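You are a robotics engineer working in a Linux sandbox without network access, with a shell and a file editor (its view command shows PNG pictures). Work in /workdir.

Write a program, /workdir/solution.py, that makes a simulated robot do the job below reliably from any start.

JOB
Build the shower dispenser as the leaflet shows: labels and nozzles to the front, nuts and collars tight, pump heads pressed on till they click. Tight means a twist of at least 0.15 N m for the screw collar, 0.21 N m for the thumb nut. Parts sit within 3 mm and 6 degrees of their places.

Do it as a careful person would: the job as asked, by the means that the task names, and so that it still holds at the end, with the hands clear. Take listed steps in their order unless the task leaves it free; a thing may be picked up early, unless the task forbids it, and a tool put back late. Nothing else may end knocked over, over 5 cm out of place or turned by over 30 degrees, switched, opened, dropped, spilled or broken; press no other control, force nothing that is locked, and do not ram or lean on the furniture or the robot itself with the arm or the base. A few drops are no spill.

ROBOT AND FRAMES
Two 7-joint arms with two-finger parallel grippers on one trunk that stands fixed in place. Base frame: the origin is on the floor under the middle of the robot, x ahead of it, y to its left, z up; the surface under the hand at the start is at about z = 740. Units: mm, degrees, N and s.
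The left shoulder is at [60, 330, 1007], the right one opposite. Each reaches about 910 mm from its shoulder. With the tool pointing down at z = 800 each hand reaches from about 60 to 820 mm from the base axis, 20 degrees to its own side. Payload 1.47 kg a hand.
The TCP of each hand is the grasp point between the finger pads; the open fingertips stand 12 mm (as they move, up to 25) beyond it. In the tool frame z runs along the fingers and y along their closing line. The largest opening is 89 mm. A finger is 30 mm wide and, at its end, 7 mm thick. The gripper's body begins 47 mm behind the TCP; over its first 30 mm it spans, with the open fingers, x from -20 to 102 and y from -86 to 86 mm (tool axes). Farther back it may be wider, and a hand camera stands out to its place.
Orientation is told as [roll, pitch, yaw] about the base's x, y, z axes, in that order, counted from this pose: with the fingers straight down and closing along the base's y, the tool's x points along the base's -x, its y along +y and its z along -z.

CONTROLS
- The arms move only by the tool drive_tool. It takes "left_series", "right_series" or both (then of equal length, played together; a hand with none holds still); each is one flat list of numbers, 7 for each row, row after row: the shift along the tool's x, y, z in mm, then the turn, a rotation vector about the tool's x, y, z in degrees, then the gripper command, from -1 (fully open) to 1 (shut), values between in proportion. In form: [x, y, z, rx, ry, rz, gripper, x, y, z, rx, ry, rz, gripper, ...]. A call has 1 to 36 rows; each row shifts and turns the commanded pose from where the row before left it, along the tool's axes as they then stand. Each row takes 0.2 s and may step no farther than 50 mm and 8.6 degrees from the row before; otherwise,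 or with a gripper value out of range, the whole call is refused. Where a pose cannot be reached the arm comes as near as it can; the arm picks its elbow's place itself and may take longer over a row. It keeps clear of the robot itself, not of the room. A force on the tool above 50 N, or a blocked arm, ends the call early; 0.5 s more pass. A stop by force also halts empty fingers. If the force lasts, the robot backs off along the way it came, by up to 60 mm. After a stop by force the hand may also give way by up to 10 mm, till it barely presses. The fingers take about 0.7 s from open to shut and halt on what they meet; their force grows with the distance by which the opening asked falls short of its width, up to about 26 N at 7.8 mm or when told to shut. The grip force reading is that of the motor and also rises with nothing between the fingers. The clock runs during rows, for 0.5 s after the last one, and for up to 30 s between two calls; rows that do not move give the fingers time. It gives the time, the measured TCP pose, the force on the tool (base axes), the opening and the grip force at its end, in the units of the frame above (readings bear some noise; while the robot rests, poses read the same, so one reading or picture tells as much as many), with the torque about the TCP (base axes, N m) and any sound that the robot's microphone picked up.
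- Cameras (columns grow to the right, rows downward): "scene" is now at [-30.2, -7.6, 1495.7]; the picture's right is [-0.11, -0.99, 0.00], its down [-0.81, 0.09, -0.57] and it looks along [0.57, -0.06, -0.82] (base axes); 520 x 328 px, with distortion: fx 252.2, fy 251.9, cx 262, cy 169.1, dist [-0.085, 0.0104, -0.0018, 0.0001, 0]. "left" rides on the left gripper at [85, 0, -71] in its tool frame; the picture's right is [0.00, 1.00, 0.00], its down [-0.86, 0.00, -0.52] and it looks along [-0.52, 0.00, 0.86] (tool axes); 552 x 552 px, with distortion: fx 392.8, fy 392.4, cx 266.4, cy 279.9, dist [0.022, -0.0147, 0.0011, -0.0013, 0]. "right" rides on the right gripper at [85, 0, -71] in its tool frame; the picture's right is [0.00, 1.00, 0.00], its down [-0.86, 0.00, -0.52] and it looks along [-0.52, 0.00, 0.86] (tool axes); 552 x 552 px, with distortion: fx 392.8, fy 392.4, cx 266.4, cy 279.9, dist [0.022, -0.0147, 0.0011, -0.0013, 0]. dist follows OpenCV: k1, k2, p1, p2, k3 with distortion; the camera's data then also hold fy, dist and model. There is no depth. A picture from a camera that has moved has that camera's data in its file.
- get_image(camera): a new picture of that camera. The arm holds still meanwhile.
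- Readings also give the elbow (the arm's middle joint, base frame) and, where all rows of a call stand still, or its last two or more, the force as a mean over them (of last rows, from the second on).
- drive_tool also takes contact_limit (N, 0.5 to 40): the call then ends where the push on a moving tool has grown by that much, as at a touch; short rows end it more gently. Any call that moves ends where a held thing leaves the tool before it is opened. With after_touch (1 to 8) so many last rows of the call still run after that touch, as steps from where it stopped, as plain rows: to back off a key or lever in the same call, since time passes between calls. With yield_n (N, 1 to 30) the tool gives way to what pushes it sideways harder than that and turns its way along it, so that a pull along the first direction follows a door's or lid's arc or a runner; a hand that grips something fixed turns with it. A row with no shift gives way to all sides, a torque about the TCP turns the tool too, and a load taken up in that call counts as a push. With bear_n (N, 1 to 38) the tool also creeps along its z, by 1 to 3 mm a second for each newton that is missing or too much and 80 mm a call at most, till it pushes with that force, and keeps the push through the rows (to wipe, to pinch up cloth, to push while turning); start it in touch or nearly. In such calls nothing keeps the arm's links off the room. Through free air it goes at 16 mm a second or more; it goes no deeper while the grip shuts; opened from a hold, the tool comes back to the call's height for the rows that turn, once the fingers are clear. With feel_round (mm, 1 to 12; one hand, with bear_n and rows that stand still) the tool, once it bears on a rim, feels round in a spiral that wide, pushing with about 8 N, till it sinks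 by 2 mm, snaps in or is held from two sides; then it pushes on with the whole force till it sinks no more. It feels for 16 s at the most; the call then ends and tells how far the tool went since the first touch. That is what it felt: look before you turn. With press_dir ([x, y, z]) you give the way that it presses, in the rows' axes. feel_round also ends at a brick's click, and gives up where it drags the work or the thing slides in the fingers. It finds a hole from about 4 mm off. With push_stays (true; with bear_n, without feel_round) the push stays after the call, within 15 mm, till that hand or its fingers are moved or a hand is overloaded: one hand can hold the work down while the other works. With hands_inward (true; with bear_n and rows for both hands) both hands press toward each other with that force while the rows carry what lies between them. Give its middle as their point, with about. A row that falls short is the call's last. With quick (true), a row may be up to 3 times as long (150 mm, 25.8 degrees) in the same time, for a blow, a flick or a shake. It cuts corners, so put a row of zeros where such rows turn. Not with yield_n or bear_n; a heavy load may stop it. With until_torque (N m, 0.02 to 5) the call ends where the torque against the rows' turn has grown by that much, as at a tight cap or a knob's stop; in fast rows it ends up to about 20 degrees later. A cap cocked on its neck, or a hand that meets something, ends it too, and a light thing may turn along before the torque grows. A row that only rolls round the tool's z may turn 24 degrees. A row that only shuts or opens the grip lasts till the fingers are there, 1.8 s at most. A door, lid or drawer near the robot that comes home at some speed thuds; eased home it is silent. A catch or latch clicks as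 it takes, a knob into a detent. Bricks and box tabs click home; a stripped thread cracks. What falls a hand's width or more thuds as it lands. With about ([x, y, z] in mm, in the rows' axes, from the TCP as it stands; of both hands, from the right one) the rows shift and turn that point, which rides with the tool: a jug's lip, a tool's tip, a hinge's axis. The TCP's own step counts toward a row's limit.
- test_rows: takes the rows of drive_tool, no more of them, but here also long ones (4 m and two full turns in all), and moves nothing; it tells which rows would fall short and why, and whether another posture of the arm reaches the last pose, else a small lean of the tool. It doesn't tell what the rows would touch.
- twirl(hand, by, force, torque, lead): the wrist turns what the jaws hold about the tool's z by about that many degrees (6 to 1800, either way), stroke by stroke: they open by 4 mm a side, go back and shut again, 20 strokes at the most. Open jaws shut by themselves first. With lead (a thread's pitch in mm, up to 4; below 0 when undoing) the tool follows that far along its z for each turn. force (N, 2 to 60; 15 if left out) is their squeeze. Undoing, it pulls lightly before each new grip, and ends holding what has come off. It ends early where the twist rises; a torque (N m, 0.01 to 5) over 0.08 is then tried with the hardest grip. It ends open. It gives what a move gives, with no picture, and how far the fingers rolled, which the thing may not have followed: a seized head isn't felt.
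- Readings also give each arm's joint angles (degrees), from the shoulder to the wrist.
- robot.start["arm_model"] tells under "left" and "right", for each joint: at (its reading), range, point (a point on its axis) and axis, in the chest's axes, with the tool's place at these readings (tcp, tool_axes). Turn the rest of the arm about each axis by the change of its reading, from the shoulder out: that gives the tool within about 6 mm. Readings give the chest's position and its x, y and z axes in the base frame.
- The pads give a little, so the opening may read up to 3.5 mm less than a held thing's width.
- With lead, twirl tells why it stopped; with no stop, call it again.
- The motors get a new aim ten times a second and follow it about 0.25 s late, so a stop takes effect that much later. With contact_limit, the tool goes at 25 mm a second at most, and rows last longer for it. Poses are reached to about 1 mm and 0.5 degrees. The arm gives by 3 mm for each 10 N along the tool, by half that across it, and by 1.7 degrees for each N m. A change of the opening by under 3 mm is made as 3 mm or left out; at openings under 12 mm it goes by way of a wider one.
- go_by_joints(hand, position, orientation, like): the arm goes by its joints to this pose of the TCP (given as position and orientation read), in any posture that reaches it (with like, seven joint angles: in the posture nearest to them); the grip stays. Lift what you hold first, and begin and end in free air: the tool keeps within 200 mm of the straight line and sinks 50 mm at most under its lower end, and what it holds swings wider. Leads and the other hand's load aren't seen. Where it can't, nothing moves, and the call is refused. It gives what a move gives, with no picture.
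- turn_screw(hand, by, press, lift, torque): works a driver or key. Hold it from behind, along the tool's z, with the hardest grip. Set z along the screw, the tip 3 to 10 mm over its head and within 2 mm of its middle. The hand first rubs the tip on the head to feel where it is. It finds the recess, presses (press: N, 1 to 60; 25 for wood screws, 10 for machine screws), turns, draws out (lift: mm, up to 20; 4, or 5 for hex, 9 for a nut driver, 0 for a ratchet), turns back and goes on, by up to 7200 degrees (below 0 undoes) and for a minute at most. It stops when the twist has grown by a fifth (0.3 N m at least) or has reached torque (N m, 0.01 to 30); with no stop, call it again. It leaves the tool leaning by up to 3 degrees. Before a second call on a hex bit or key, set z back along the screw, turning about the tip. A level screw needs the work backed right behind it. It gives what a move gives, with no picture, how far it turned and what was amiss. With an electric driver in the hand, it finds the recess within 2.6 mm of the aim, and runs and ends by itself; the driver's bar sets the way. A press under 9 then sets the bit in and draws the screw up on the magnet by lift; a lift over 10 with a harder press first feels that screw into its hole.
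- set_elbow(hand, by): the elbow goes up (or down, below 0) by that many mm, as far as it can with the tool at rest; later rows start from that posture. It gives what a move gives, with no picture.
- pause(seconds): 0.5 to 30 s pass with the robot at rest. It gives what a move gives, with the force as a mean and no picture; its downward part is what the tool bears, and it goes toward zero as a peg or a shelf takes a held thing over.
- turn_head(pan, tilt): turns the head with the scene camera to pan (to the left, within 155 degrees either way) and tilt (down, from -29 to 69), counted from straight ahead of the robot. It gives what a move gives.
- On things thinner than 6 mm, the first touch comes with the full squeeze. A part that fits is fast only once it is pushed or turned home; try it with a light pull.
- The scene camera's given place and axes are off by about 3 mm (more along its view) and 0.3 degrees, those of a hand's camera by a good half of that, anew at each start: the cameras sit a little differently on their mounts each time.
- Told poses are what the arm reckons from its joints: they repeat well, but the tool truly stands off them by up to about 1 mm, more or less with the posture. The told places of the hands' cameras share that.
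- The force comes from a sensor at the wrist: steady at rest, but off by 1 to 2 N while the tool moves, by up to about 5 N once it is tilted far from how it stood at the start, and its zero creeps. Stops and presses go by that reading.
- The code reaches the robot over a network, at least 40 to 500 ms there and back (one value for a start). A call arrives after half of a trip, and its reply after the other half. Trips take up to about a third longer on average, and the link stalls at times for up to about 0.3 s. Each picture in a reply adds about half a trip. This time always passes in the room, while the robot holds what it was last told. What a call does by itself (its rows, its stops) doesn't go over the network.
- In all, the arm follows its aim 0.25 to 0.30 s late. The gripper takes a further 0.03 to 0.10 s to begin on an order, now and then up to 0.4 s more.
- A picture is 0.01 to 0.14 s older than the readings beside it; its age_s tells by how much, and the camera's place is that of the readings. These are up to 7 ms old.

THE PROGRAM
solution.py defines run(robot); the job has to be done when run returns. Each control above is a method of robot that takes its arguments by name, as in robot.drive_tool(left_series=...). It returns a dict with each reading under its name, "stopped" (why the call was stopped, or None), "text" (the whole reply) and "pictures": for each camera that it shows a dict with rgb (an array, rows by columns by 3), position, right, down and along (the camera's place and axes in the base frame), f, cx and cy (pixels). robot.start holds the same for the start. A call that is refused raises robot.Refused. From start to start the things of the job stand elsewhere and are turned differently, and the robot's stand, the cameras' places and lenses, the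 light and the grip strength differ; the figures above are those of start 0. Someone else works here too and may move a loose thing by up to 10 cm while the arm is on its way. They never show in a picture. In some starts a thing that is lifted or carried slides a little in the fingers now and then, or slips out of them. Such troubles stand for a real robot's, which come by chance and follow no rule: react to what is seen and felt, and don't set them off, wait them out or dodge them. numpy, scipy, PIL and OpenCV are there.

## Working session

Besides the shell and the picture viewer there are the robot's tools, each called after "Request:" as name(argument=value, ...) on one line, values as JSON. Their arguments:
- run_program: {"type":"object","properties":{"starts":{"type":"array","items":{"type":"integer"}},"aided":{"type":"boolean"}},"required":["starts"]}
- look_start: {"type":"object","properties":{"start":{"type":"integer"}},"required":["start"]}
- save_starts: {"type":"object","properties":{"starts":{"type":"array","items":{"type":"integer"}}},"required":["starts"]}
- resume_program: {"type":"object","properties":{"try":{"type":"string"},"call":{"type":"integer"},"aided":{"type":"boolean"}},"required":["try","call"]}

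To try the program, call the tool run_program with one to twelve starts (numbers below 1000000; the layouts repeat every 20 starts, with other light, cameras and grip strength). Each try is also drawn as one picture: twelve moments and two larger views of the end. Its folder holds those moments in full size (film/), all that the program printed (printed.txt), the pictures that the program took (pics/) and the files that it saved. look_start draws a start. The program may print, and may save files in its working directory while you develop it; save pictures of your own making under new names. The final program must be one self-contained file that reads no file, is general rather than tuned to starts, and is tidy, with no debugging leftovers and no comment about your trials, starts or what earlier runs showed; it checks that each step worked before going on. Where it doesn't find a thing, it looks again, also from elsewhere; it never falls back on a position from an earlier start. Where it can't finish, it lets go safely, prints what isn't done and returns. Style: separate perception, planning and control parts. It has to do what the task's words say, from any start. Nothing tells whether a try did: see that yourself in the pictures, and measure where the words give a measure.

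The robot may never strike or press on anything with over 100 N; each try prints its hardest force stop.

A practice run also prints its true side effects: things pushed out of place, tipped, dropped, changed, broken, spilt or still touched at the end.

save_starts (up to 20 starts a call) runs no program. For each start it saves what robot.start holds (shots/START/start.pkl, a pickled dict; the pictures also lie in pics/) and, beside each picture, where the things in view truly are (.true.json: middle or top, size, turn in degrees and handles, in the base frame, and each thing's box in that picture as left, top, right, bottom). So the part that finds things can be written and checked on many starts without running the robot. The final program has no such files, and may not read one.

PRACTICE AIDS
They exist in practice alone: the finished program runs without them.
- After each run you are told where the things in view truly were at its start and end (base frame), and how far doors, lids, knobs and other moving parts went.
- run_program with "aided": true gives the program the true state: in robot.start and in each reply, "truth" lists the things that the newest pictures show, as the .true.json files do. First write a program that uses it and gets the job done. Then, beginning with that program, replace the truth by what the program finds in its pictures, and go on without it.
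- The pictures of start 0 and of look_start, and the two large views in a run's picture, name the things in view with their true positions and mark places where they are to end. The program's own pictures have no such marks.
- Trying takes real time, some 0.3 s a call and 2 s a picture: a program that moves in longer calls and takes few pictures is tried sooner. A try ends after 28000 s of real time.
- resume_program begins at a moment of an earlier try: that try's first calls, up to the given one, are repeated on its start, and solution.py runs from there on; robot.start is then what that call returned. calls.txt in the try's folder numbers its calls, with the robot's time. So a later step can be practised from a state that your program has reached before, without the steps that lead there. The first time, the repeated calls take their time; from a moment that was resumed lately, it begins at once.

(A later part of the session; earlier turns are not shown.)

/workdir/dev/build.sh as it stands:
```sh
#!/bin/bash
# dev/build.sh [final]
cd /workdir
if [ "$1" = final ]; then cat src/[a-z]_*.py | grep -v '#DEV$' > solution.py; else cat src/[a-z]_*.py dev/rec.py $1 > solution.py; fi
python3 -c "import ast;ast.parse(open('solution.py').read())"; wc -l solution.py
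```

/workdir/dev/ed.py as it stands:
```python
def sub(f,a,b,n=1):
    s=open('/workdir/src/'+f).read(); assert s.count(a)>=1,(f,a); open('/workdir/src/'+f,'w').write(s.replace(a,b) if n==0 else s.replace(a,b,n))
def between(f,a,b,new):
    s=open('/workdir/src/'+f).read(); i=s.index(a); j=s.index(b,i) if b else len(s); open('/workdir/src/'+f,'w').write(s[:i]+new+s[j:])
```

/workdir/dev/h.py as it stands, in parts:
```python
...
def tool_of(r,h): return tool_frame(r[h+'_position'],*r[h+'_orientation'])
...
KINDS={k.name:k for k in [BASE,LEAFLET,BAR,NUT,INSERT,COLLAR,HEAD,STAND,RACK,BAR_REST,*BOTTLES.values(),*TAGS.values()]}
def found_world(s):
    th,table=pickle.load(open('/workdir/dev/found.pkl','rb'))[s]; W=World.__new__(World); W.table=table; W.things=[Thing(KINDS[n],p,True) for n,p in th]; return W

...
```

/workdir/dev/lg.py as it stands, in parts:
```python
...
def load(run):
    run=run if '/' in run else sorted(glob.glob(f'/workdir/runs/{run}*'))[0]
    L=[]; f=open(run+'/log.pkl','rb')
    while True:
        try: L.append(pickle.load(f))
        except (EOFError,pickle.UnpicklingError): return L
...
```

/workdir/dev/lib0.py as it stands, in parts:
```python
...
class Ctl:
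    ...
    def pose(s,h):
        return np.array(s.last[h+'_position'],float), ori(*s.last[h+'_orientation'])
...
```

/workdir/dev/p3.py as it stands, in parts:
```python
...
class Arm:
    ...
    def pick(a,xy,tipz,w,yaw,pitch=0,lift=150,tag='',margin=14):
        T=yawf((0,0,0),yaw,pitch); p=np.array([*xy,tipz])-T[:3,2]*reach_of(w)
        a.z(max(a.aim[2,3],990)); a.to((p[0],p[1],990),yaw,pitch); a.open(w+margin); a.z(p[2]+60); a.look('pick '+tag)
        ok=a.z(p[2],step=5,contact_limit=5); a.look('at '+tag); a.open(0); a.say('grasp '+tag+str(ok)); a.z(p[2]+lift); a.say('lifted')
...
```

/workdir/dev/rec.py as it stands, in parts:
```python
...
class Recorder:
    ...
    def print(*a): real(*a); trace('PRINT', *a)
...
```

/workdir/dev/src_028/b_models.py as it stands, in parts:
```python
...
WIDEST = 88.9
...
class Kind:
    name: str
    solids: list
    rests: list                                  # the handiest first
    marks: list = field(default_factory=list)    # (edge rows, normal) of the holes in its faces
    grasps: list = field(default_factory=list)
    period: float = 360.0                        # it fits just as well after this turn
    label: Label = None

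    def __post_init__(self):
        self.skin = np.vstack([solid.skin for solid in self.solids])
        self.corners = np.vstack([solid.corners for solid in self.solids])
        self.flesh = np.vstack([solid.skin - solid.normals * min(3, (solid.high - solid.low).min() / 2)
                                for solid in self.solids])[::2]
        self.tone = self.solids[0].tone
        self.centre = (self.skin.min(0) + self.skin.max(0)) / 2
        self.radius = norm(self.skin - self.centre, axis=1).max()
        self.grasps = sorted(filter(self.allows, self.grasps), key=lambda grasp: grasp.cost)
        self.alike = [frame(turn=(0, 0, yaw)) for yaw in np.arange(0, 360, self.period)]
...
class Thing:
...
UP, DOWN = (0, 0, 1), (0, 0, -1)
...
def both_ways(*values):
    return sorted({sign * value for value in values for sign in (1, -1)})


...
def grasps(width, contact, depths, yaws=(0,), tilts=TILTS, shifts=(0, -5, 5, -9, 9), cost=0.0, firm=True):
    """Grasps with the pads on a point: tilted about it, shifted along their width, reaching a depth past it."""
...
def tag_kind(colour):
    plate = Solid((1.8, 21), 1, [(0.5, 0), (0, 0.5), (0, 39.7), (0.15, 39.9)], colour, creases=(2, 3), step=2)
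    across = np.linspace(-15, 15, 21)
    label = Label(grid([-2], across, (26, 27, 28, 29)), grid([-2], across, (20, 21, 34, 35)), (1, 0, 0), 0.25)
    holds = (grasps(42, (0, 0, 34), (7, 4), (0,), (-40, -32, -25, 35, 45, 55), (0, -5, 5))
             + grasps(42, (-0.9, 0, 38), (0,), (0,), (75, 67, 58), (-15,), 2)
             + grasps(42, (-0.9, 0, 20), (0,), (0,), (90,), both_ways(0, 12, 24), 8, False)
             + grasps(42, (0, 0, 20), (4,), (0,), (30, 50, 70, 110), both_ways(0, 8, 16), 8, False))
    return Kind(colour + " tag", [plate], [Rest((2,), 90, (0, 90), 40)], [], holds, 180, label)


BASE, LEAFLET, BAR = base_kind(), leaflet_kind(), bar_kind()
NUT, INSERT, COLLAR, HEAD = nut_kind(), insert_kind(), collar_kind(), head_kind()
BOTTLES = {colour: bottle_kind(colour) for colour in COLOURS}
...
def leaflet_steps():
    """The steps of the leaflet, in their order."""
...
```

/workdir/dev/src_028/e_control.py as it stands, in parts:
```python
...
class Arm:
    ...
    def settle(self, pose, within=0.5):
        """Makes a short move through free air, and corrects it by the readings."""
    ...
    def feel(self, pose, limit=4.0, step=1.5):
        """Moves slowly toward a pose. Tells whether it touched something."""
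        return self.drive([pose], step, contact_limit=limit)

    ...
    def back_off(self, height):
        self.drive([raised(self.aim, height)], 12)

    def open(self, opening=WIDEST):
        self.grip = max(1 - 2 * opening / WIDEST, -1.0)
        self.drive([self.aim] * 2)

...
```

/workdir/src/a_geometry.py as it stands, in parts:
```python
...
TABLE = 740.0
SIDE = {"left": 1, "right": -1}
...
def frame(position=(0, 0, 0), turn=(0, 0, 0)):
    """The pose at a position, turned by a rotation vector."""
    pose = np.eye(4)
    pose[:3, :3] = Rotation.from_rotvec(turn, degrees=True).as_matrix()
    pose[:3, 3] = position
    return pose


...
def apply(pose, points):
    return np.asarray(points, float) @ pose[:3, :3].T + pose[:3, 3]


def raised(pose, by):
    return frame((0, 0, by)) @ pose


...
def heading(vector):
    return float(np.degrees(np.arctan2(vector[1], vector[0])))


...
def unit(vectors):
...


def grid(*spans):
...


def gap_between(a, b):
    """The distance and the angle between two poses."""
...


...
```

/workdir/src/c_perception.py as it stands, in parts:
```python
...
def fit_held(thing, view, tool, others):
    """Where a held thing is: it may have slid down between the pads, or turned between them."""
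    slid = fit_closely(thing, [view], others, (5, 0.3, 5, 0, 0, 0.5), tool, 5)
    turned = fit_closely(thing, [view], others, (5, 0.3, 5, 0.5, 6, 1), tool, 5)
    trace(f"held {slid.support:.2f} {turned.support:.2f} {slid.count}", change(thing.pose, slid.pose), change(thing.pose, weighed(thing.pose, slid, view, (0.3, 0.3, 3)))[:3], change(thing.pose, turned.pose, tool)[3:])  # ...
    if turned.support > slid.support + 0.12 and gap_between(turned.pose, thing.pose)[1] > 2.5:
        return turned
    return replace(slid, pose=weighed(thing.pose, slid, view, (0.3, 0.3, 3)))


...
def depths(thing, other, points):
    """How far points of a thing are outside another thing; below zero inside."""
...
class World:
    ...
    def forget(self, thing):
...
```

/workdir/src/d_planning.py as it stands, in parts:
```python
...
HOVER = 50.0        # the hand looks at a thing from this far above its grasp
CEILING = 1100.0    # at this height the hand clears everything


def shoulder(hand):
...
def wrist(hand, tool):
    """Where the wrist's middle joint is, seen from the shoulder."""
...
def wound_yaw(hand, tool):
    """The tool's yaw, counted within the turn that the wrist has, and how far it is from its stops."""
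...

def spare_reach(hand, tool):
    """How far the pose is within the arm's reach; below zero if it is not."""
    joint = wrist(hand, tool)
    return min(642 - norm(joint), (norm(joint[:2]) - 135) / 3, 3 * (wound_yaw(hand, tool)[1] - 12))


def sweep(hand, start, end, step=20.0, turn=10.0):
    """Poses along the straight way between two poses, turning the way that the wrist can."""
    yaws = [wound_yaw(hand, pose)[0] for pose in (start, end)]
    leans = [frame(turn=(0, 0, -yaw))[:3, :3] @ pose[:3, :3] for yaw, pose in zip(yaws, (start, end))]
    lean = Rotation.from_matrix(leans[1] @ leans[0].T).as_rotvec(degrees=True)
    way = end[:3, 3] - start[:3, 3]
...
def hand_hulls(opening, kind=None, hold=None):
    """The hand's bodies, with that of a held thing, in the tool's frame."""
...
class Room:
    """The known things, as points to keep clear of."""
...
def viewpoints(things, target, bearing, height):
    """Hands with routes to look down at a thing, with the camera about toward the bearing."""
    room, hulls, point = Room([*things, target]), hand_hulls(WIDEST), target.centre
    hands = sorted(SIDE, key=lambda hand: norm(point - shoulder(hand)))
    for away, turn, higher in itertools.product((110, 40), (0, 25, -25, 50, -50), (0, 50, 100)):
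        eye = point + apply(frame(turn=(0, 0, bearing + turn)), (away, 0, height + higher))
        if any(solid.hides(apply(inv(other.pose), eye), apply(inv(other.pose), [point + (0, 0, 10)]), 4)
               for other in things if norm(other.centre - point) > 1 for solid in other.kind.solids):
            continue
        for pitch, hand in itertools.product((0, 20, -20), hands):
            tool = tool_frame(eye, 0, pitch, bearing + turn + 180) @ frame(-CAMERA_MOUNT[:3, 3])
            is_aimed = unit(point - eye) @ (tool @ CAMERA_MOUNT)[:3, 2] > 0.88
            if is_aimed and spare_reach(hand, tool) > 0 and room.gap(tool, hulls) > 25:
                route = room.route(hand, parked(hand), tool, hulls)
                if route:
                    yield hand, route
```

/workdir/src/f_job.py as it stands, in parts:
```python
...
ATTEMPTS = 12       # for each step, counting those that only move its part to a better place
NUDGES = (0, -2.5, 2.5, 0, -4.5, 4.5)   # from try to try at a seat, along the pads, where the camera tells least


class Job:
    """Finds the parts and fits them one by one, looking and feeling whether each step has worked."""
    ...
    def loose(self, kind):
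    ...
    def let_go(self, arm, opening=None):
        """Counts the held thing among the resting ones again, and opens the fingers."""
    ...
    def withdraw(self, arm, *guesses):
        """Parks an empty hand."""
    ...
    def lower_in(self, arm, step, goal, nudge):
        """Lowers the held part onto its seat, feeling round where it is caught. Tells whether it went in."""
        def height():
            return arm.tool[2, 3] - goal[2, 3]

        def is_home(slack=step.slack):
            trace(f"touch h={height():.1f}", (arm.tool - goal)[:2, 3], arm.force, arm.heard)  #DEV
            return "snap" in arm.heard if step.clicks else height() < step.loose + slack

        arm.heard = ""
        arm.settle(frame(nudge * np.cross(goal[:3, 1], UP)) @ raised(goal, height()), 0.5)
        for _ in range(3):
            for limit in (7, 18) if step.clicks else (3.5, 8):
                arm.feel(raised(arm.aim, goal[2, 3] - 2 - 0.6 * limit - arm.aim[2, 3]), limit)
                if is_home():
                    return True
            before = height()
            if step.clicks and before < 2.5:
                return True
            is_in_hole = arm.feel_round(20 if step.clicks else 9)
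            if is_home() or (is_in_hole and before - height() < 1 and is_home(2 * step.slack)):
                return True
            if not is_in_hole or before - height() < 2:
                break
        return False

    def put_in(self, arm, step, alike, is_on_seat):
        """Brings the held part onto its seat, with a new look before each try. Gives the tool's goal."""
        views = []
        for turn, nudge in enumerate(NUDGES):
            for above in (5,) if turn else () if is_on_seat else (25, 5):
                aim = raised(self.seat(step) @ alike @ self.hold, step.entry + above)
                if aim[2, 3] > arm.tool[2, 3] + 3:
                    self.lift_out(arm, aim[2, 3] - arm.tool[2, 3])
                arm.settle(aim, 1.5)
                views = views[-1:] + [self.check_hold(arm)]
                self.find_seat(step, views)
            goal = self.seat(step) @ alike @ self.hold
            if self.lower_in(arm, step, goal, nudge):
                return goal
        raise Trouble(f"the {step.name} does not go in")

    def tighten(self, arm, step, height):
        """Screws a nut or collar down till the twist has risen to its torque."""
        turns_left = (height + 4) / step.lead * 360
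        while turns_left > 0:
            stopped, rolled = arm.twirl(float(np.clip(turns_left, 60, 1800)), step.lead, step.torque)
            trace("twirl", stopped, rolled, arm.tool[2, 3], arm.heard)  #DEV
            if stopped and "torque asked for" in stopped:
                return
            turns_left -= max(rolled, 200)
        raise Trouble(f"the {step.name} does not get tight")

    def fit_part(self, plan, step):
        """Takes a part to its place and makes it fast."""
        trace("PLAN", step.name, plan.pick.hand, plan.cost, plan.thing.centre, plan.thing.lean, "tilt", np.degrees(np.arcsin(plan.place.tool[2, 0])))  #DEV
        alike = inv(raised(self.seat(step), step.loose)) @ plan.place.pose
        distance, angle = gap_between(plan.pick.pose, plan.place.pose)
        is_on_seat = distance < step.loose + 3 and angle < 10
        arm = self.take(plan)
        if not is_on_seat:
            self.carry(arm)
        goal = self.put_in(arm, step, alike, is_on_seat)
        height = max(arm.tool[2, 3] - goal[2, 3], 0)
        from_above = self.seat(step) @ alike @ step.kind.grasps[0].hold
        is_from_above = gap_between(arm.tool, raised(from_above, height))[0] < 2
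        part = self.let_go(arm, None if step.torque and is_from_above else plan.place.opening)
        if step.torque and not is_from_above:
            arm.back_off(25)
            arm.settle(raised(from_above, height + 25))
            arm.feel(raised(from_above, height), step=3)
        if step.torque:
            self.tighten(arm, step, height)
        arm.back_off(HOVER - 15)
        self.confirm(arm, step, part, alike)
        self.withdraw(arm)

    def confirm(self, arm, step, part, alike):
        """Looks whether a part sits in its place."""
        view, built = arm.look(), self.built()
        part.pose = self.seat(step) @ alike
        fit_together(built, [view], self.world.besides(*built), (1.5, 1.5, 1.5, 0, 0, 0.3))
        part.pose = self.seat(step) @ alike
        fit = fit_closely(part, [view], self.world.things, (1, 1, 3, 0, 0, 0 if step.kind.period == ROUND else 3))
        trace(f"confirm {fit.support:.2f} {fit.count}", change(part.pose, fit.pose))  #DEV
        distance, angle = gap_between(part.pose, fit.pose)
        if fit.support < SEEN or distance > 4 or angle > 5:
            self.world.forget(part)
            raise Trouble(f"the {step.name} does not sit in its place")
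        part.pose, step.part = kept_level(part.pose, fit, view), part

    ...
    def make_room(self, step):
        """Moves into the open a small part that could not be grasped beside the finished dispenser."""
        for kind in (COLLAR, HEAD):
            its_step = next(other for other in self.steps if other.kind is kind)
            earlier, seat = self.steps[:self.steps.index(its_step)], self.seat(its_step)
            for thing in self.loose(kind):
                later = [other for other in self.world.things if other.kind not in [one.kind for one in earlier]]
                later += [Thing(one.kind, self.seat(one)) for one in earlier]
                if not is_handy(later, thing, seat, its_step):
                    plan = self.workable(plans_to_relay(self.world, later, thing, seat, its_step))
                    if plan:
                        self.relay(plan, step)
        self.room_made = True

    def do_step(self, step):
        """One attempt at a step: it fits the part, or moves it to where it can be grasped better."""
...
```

```bash
cd /workdir; awk '$1>=790 && $1<=930' runs/029_start17/trace.txt | grep -v still | uniq -c -f1 | cut -c1-170 | head -24; echo; awk '$1<=240' runs/029_start28/trace.txt | grep -v "still\|label" | cut -c1-170 | head -40
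```

```text
      1 793 held 0.78 0.80 104 [-0.5,0.,0.6,0.,0.,0.] [0.,0.,0.] [0.1,0.1,0.1]
      1 793 built 0.62 1906 [-0.2,-0.1,0.5,0.,0.,0.]
      1 793 on 1.00 36 [0.6,-0.1,0.4] [0.9,-0.1]
      1 798 touch h=6.6 [0.9,0.3] [0.1,0.2,1.1] 
      1 799 touch h=-0.6 [0.7,1.] [-2.,-2.8,17.6] snap
      1 803 confirm 0.91 98 [0.,0.1,-0.4,0.,0.,0.4]
      1 806 PRINT Trouble: there is no way to take the pump head to its place.
      1 860 seek pump head 48.2 [595.7,-160.1,749.2] 0.0
      1 884 identify pump head [(54, 0, 749), (54, 0, 749), (35, 0, 749), (32, 180, 749)] [(56, 0, 749), (56, 0, 749), (56, 0, 749)]
      1 884 survey 23 []
      1 885 RELAY pump head right 16.7 [595.9,-159.,749.2] 0.0 [455.,-146.3,740.] 0.0
      1 890 sight 0.83 0.82 150 [-0.2,0.3,0.4,0.,0.,0.4]
      1 893 sight 0.85 0.86 147 [0.,-0.4,0.4,0.,0.,-0.1]
      1 896 sight 0.87 0.94 141 [0.,-0.2,0.2,0.,0.,0.1]
      1 897 width 44.4 [0.3,0.,-0.9,0.1,-0.1,-0.1]
      1 899 gripped 0.91 [-0.1,-0.8,0.4] [-0.3,0.1,0.,0.,0.,0.5]
      1 900 route [[595, -169, 903], [422, -144, 903], [444, -135, 903], [444, -135, 794]]
      1 906 held 0.83 0.86 115 [-0.5,0.,0.4,0.,0.,-0.1] [0.,0.,0.1] [0.1,0.,0.3]
      1 916 PLAN head of the blue bottle right 0.5 [455.7,-134.5,749.2] 0.2 tilt 0.0
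      1 921 sight 0.75 0.76 153 [-0.9,-0.2,0.3,0.,0.,-1.9]
      1 927 sight 0.77 0.80 153 [0.,0.,0.1,0.,0.,0.1]

61 survey 23 []
62 RELAY pump head right 8.2 [649.7,-136.4,749.2] 0.0 [323.7,-90.,740.] 0.0
67 sight 0.79 0.78 153 [0.2,0.7,0.8,0.,0.,-0.1]
73 sight 0.80 0.80 153 [0.3,-0.1,0.7,0.,0.,-0.2]
76 sight 0.80 0.85 152 [0.2,0.1,0.4,0.,0.,0.2]
78 width 21.4 [-0.3,-0.1,0.6,-0.1,0.,-0.2]
80 gripped 0.73 [0.2,0.1,0.5] [0.1,-0.1,0.,0.,0.,0.]
81 route [[665, -136, 854], [651, -134, 864], [624, -129, 924], [410, -91, 924], [320, -91, 924], [320, -91, 795]]
87 held 0.75 0.75 104 [-0.5,-0.2,0.9,0.,0.,-0.2] [0.,-0.1,0.3] [-0.1,0.4,0.7]
98 RELAY pump head right 15.2 [574.5,-164.5,749.2] 0.0 [358.,-458.,740.] 0.0
103 sight 0.83 0.81 145 [0.1,0.6,0.6,0.,0.,-1.5]
109 sight 0.85 0.87 142 [0.,-0.4,0.5,0.,0.,-0.5]
111 PRINT Trouble: something is in the way of the fingers at the pump head.
170 seek pump head 50.9 [574.7,-164.3,749.2] 0.0
194 identify pump head [(57, 0, 749), (56, 0, 749), (39, 180, 749), (34, 0, 749)] [(57, 0, 749), (57, 0, 749), (28, 161, 755)]
194 survey 23 []
195 RELAY pump head right 15.3 [574.8,-163.8,749.2] 0.0 [358.,-458.,740.] 0.0
200 sight 0.80 0.80 148 [-0.1,0.5,0.2,0.,0.,0.1]
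203 sight 0.82 0.83 145 [0.1,-0.7,0.8,0.,0.,0.3]
210 sight 0.83 0.87 141 [-0.2,-0.7,0.7,0.,0.,0.1]
211 width 44.6 [0.8,0.2,-0.6,-0.2,0.1,0.]
213 gripped 0.91 [-0.2,-0.8,0.7] [0.1,0.1,0.,0.,0.,-0.4]
214 route [[574, -174, 813], [555, -176, 823], [382, -189, 823], [342, -458, 823], [342, -458, 794]]
219 held 0.82 0.82 115 [-0.8,-0.7,0.8,0.,0.,0.1] [0.,0.,0.3] [0.1,0.,-0.1]
230 PLAN orange bottle left 1.8 [544.1,303.5,801.] 0.0 tilt 0.0
235 sight 0.82 0.78 175 [0.7,0.6,-0.4,0.,0.,0.3]
239 sight 0.75 0.68 175 [0.1,-0.1,-0.2,0.,0.,0.]
```

```bash
cd /workdir; grep -n "is_sharp" src/a_geometry.py; cat > /tmp/e1.py <<'EOF'
exec(open('/workdir/dev/ed.py').read())
# viewpoints: the top of the thing has to be seen
sub('d_planning.py','''    room, hulls, point = Room([*things, target]), hand_hulls(WIDEST), target.centre
''','''    room, hulls, point = Room([*things, target]), hand_hulls(WIDEST), target.centre
    top = np.r_[point[:2], max(apply(target.pose, target.kind.corners)[:, 2].max(), point[2] + 10)]
''')
sub('d_planning.py','''apply(inv(other.pose), [point + (0, 0, 10)]), 4)''','''apply(inv(other.pose), [top]), 4)''')
# tags swing between the pads
sub('b_models.py','''    label: Label = None

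''','''    label: Label = None
    swings: bool = False                         # it is held by thin edges, and turns easily between the pads

''')
sub('b_models.py','''[], holds, 180, label)''','''[], holds, 180, label, swings=True)''')
sub('c_perception.py','''    if turned.support > slid.support + 0.12 and gap_between(turned.pose, thing.pose)[1] > 2.5:
        return turned
''','''    has_turned = turned.support > slid.support + 0.12 and gap_between(turned.pose, thing.pose)[1] > 2.5
    if has_turned or (thing.kind.swings and turned.support > 0.8):
        return turned
''')
sub('f_job.py','''NUDGES = (0, -2.5, 2.5, 0, -4.5, 4.5)   # from try to try at a seat, along the pads, where the camera tells least
''','''TWIRL_REACH = 30.0  # with less reach to spare, a hand leaves the tightening to the other one

# From try to try at a seat: the shifts along the pads, where the camera tells least, and across them.
# A part that swings is not dragged round to find its seat, so it gets more tries.
NUDGES = grid((0, -2.5, 2.5, 0, -4.5, 4.5), [0])
FINE_NUDGES = sorted(grid(both_ways(0, 1.8, 3.6, 5.4), both_ways(0, 1.2)), key=lambda shift: norm(shift * (1, 3.2)))
''')
sub('f_job.py','''        arm.settle(frame(nudge * np.cross(goal[:3, 1], UP)) @ raised(goal, height()), 0.5)
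''','''        arm.settle(frame(nudge @ [np.cross(goal[:3, 1], UP), goal[:3, 1]]) @ raised(goal, height()), 0.5)
''')
sub('f_job.py','''            if step.clicks and before < 2.5:
                return True
''','''            if step.kind.swings or (step.clicks and before < 2.5):
                return step.clicks
''')
sub('f_job.py','''        for turn, nudge in enumerate(NUDGES):''','''        for turn, nudge in enumerate(FINE_NUDGES if step.kind.swings else NUDGES):''')
sub('f_job.py','''            turns_left -= max(rolled, 200)
''','''            if stopped and rolled < 100:
                break
            turns_left -= max(rolled, 200)
''')
sub('f_job.py','''        is_from_above = gap_between(arm.tool, raised(from_above, height))[0] < 2
''','''        spare = {hand: min(spare_reach(hand, frame(turn=(0, 0, 0)) @ from_above), TWIRL_REACH) for hand in SIDE}
''')
sub('f_job.py','''            its_step = next(other for other in self.steps if other.kind is kind)
            earlier, seat = self.steps[:self.steps.index(its_step)], self.seat(its_step)
            for thing in self.loose(kind):
                later = [other for other in self.world.things if other.kind not in [one.kind for one in earlier]]
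                later += [Thing(one.kind, self.seat(one)) for one in earlier]
''','''            its_step = [other for other in self.steps if other.kind is kind][-1]
            earlier, seat = self.steps[:self.steps.index(its_step)], self.seat(its_step)
            gone = {one.kind for one in earlier} - {kind}
            for thing in self.loose(kind):
                later = [other for other in self.world.things if other.kind not in gone]
                later += [Thing(one.kind, self.seat(one)) for one in earlier]
''')
EOF
python3 /tmp/e1.py; cat > /tmp/q.py <<'EOF'
exec(open('/workdir/dev/h.py').read())
for run in sorted(glob.glob('/workdir/runs/02[69]_*')):
    f=open(run+'/log.pkl','rb'); last=None; out=[]; prev=None
    while True:
        try: n,kw,r=pickle.load(f)
        except EOFError: break
        if n=='twirl' and prev!='twirl':
            h=kw['hand']; T=tool_of(last,h); o='left' if h=='right' else 'right'; out.append(f"{h[0]}{642-norm(wrist(h,T)):.0f}({642-norm(wrist(o,T)):.0f})t{np.degrees(np.arccos(-T[2,2])):.0f}")
        if n=='twirl' and r['stopped'] and 'asked' not in r['stopped'] and out[-1][-1]!='!': out[-1]+='!'
        if isinstance(r,dict) and 'left_position' in r: last=r
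        prev=n
    print(run[-11:],' '.join(out))
EOF
python3 /tmp/q.py
```

```text
182:            is_sharp = k in self.creases and abs(unit(eye - rim.mean(0))[2]) > 0.3
183:            shown = (below | above) if is_sharp else (below != above)
026_start14 l40(-26)t0 r72(-85)t0 l17(0)t0 r32(-15)t0 r54(-53)t0
026_start17 l102(-16)t0 r104(-14)t0 l84(16)t0 r52(53)t0 r83(15)t0
/026_start2 l129(53)t0 r164(-13)t0 r82(100)t0 r119(64)t0 r146(22)t0
026_start20 r54(130)t0 r164(-14)t0 r87(105)t1 r118(65)t0 r153(22)t1
026_start28 l148(21)t0 l22(150)t1 r52(123)t0 r92(92)t0 r123(52)t0
026_start29 r60(196)t0 l58(194)t0 r91(167)t0 r132(133)t0 r166(92)t0
029_start14 r-3(65)t6! l-6(148)t21! r70(-87)t0 l17(-0)t0 r32(-15)t0 r55(-53)t0
029_start17 l103(-16)t0 r103(-16)t0 l81(14)t0 r50(51)t0 r81(15)t0
/029_start2 r57(131)t1 r165(-13)t0 r86(104)t1 r119(65)t1 r147(24)t0
029_start28 l147(19)t0 l21(148)t0
029_start29 r57(194)t0 l58(193)t0 r92(170)t0 r132(133)t0 r167(90)t0
/029_start6 l117(-48)t0 l15(85)t0! r86(16)t0 l102(-13)t0 l74(24)t0 r61(42)t0
```

```bash
cd /workdir; cat > /tmp/e1.py <<'EOF'
exec(open('/workdir/dev/ed.py').read())
sub('d_planning.py','''def spare_reach(hand, tool):
    """How far the pose is within the arm's reach; below zero if it is not."""
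    joint = wrist(hand, tool)
    return min(642 - norm(joint), (norm(joint[:2]) - 135) / 3, 3 * (wound_yaw(hand, tool)[1] - 12))
''','''def spare_reach(hand, tool):
    """How far the pose is within the arm's reach; below zero if it is not."""
    joint = wrist(hand, tool)
    return min(STRETCH - norm(joint), (norm(joint[:2]) - 135) / 3, 3 * (wound_yaw(hand, tool)[1] - 12))


def suits_twirling(hand, tool):
    """Whether an arm has room for strokes about a pose, or at least no less than the other arm."""
    spare = {each: STRETCH - norm(wrist(each, tool)) for each in SIDE}
    return spare[hand] > min(35, max(spare.values()) - 15)
''')
sub('d_planning.py','''CEILING = 1100.0    # at this height the hand clears everything
''','''CEILING = 1100.0    # at this height the hand clears everything
STRETCH = 642.0     # the farthest that a wrist gets from its shoulder
''')
sub('f_job.py','''TWIRL_REACH = 30.0  # with less reach to spare, a hand leaves the tightening to the other one
''','')
between('f_job.py','''        spare = {hand: min(spare_reach(hand, frame''','''    def confirm(self''','''        if step.torque and not is_on_seat and not suits_twirling(arm.hand, from_above):
            self.let_go(arm, plan.place.opening)
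            arm.back_off(HOVER)
            return self.withdraw(arm)
        is_from_above = gap_between(arm.tool, raised(from_above, height))[0] < 2
        part = self.let_go(arm, None if step.torque and is_from_above else plan.place.opening)
        if step.torque and not is_from_above:
            arm.back_off(25)
            arm.settle(raised(from_above, height + 25))
            arm.feel(raised(from_above, height), step=3)
        if step.torque:
            self.tighten(arm, step, height)
        arm.back_off(HOVER - 15)
        self.confirm(arm, step, part, alike)
        self.withdraw(arm)

''')
sub('f_job.py','''        """Takes a part to its place and makes it fast."""''','''        """Takes a part to its place and makes it fast, or leaves that to the hand that reaches it better."""''')
# flat tags: any corner will do for moving it
sub('b_models.py','''             + grasps(42, (-0.9, 0, 20), (0,), (0,), (90,), both_ways(0, 12, 24), 8, False)
             + grasps(42, (0, 0, 20), (4,), (0,), (30, 50, 70, 110), both_ways(0, 8, 16), 8, False))
''','''             + grasps(42, (-0.9, 0, 20), (0,), (0,), (90,), both_ways(0, 12, 24), 8, False)
             + grasps(42, (0, 0, 20), (4,), (0,), (30, 50, 70, 110), both_ways(0, 8, 16), 8, False))
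    for quarter, width in enumerate((42, 40, 42, 40)):
        about_middle = frame((0, 0, 20), (90 * quarter, 0, 0))
        holds += [replace(grasp, hold=about_middle @ grasp.hold) for height in (17, 5, -8)
                  for grasp in grasps(width, (-0.9, 0, height), (0,), (0,), (70, 58, 45), (-15,), 9, False)]
''')
EOF
python3 /tmp/e1.py; cat > dev/t6.py <<'EOF'
"""python3 dev/t6.py KIND N: things lying at random on the base or right beside it, at the time of their step"""
exec(open('/workdir/dev/h.py').read())
class FakeArm:
    def can_follow(s,r): return True
name=sys.argv[1]
def one(seed):
    cv2.setNumThreads(1); rng=np.random.default_rng(seed); s=seed%20
    W=found_world(s); job=Job.__new__(Job); job.steps=leaflet_steps(); job.world=W; job.tried=collections.Counter(); job.arms={h:FakeArm() for h in SIDE}
    job.in_doubt=False; job.room_made=True; log=[]; k=KINDS[name]
    step=rng.choice([st for st in job.steps if st.kind is k])
    for st in job.steps[:job.steps.index(step)]:
        st.part=job.loose(st.kind)[0]; st.part.pose=job.seat(st)
    for t in job.loose(k): W.forget(t)
    base=job.base
    for _ in range(5000):
        r=k.rests[rng.integers(len(k.rests))] if k is not BAR else k.rests[1]
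        p=np.r_[rng.uniform(-66,36) if ON else rng.uniform(-110,-66),np.clip(step.seat[1]+rng.normal()*45,-140,140),22*ON]
        t=Thing(k,base.pose@frame(p,(0,0,rng.uniform(0,360)))@r.pose,True)
        if all((depths(raised_t,o,k.skin)<0).sum()==0 for raised_t in [Thing(k,raised(t.pose,0.3))] for o in W.things) and not (ON and abs(p[0])<24 and abs(p[1])<92): break
    else: return 'none'
    W.things.append(t)
    def relay(plan,step): log.append('R%.0f'%plan.pick.grasp.width); plan.thing.pose=plan.place.pose
    def fit_part(plan,step): log.append('F'); step.part=plan.thing
    job.relay,job.fit_part=relay,fit_part; where=f"r{k.rests.index(r)}{p[:2].round().astype(int)}y{heading((inv(base.pose)@t.pose)[:3,2 if abs(t.pose[2,2])<.5 else 0]):.0f}".replace(' ',',')
    for _ in range(5):
        if step.part: return ''.join(log)
        try: job.do_step(step)
        except Trouble as e: break
    return '!'+''.join(log)+where
ON=int(sys.argv[3]) if len(sys.argv)>3 else 1
from multiprocessing import Pool
R=Pool(2).map(one,range(int(sys.argv[2])),1); print(name,'ON' if ON else 'BESIDE',sum(r[0]=='!' for r in R),'of',len(R),' '.join(r for r in R if r[0]=='!'))
EOF
export OMP_NUM_THREADS=1; time (timeout 550 python3 dev/t6.py "blue tag" 24; timeout 200 python3 dev/t6.py "blue tag" 12 0)
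```

```text
blue tag ON 7 of 24 !R40R40R40R40R40r0[-55,-73]y-60 !R40R40R40R40R40r0[,-57,-140]y-72 !R40R40R40R40R40r0[-53,-55]y-54 !r0[-52,-49]y81 !r0[-55,-61]y150 !R40R40R40R40R40r0[,-54,-110]y-95 !r0[,-35,-107]y-123
blue tag BESIDE 0 of 12 
real	1m58.216s
user	3m39.872s
sys	0m0.154s
```

```bash
cd /workdir; cat >> dev/h.py <<'EOF'

def settled(kind,pose):
    """the rest that a thing let go at this pose falls into"""
    up=pose[2,:3]; best=max((r.pose@a for r in kind.rests if not r.above for a in kind.alike),key=lambda p:p[2,:3]@up)
    d=pose[:3,:3]@best[2,:3]; ax=np.cross(d,UP); ang=np.degrees(np.arctan2(norm(ax),d[2])); c=apply(pose,kind.centre)
    P=frame(c,unit(ax)*ang)@frame(-c)@pose
    return raised(P,TABLE-apply(P,kind.corners)[:,2].min())
EOF
sed -i 's/plan.thing.pose=plan.place.pose$/plan.thing.pose=settled(k,plan.place.pose)/' dev/t6.py; export OMP_NUM_THREADS=1; time (for k in "blue tag" "thumb nut" "screw collar"; do timeout 170 python3 dev/t6.py "$k" 24; done)
```

```text
blue tag ON 3 of 24 !r0[-52,-49]y81 !r0[-55,-61]y150 !r0[,-35,-107]y-123
real	7m5.914s
user	2m40.518s
sys	0m0.145s
```

```bash
cd /workdir; export OMP_NUM_THREADS=1; time (for k in "pump head" "pump insert"; do timeout 280 python3 dev/t6.py "$k" 24; done)
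```

```text
pump insert ON 6 of 24 !r0[-52,-13]y73 !r0[-35,-52]y92 !r0[-37,-75]y-80 !r0[-49,,18]y-96 !r0[,-41,-104]y93 !r0[-34,-65]y-79
real	8m14.512s
user	6m52.942s
sys	0m0.133s
```

```bash
cd /workdir; pgrep -af "dev/t6.py" | cut -c1-80; free -m | head -2; grep -c "suits_twirling" src/*.py | tr '\n' ' '; grep -n "FINE_NUDGES" src/f_job.py | cut -c1-80
```

```text
               total        used        free      shared  buff/cache   available
Mem:            3984         358        3620          13         252        3626
src/a_geometry.py:0 src/b_models.py:0 src/c_perception.py:0 src/d_planning.py:1 src/e_control.py:0 src/f_job.py:1 16:FINE_NUDGES = sorted(grid(both_ways(0, 1.8, 3.6, 5.4), both_ways(0, 1.2)), ke
286:        for turn, nudge in enumerate(FINE_NUDGES if step.kind.swings else NU
```

```bash
cd /workdir; export OMP_NUM_THREADS=1; timeout 500 python3 dev/t3.py | cut -c1-190; dev/build.sh
```

```text
{'base': 0, 'leaflet': 0, 'locking bar': 6, 'thumb nut': 405, 'pump insert': 117, 'screw collar': 255, 'pump head': 1352, 'stand of the inserts': 0, 'rack of the tags': 0, 'rest of the bar':
 0 l2 l2 l3/15 r2 r0 r3 r0 r0 r0 r0 r0 r0 r0 r0 r3 l11/-32 l11/-32 l6/-32 29s
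 1 [R p head 10] l2 l4/15 l6/-15 r2 l0 r0 r2/-15 r0 r0 r0 r0 r4 r0 r3 r5 l11/-32 l11/-32 l5/-32 40s
 2 l2 l2 l4 r2 l0 r0 r0 r0 r0 r0 r0 r1 r0 r0 r4 l11/-32 l11/-32 l6/-32 20s
 3 [R p head 10] l2 l2 l2 l2 l0 r0 r0 r0 r0 l0 r0 r1 r0 r0 r2 l11/-32 l11/-32 l6/-32 24s
 4 l2 l2 l2 l3 l0 l0 r2 r0 r0 l0 l0 r0 r0 l0 r0 l12/-32 l11/-32 l6/-32 16s
 5 [R p head 17] l2 l2 l2 l2 l0 r0 r2/-15 r1 r0 l0 r0 r1 l0 r0 l1 l11/-32 l11/-32 l5/-32 27s
 6 [R p head 8] l2 l2 l2 l2 l2 l5/-15 r4/-15 r2/-15 r1 l0 l0 r0 l0 l0 r1 l11/-32 l11/-32 l6/-32 38s
 7 [R p head 14] l2 l2 l2 l2 l0 l0 r1 r0 r0 r0 r0 r1 l0 r0 r4 l11/-32 l11/-32 l6/-32 26s
 8 [R p head 8] [R p head 16] l2 l2 l2 l2 l0 l1 r2 r0 r0 r0 r0 r0 r0 r0 r1 l11/-32 l11/-32 l6/-32 35s
 9 l2 l2 l2 l2 r0 l0 r0 r0 r0 r0 r0 r3 l0 r0 l5/-15 l11/-32 l11/-32 l6/-32 29s
10 l2 l2 l2 l2 r0 l2 r0 r0 r0 l0 l0 r0 r0 r1 r3 l11/-32 l11/-32 l6/-32 19s
11 l5 l2 l2 l2 l0 r1 r0 r0 r0 l0 l0 r0 r0 r0 r4/15 l11/-32 l11/-32 l6/-32 18s
12 [R p head 4] r2 l2 l2 l2 r0 r1 r0 r0 r0 l0 r0 r4 r0 r1 r3 l11/-32 l11/-32 l6/-32 31s
13 l2 r2 l3 r2 l0 r0 r0 r0 r0 l0 r0 r3 l0 r0 r5/15 l11/-32 l11/-32 l6/-32 21s
14 [R p head 3] l2 l5/-15 l10/30 r2 r2/-15 l7/-30 r2/-15 r2/-15 r6/-30 l3 r1 r0 l3 r1 r1 l11/-32 l11/-32 l5/-32 63s
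15 l2 r2 l2 r2 r0 l2/-15 r0 r0 r0 r0 l0 r0 r0 r2 r7/-15 l11/-32 l11/-32 l6/-32 27s
16 [R p head 6] l2 l4/-15 r4/15 r2 r0 r2 r1 r0 r2/-15 r0 r0 r0 r0 r0 r3 l11/-32 l11/-32 l6/-32 27s
17 [R p head 16] l4/-15 [R bottle 2] l2 l4/15 l2 l0 r0 r2/-15 r2/-15 r0 l0 r0 r0 l1 r0 r4 l11/-32 l11/-32 l5/-32 34s
18 l2 l2 l2 l2 l0 r0 r2/-15 r1 r0 l0 r0 r0 l0 r1 r2 l11/-32 l11/-32 l6/-32 16s
19 l2 l2 l2 r2 r0 r2 r0 r0 r0 l0 l0 r1 r0 r2 r7/-15 r11/-32 l11/-32 l6/-32 28s
2087 solution.py
```

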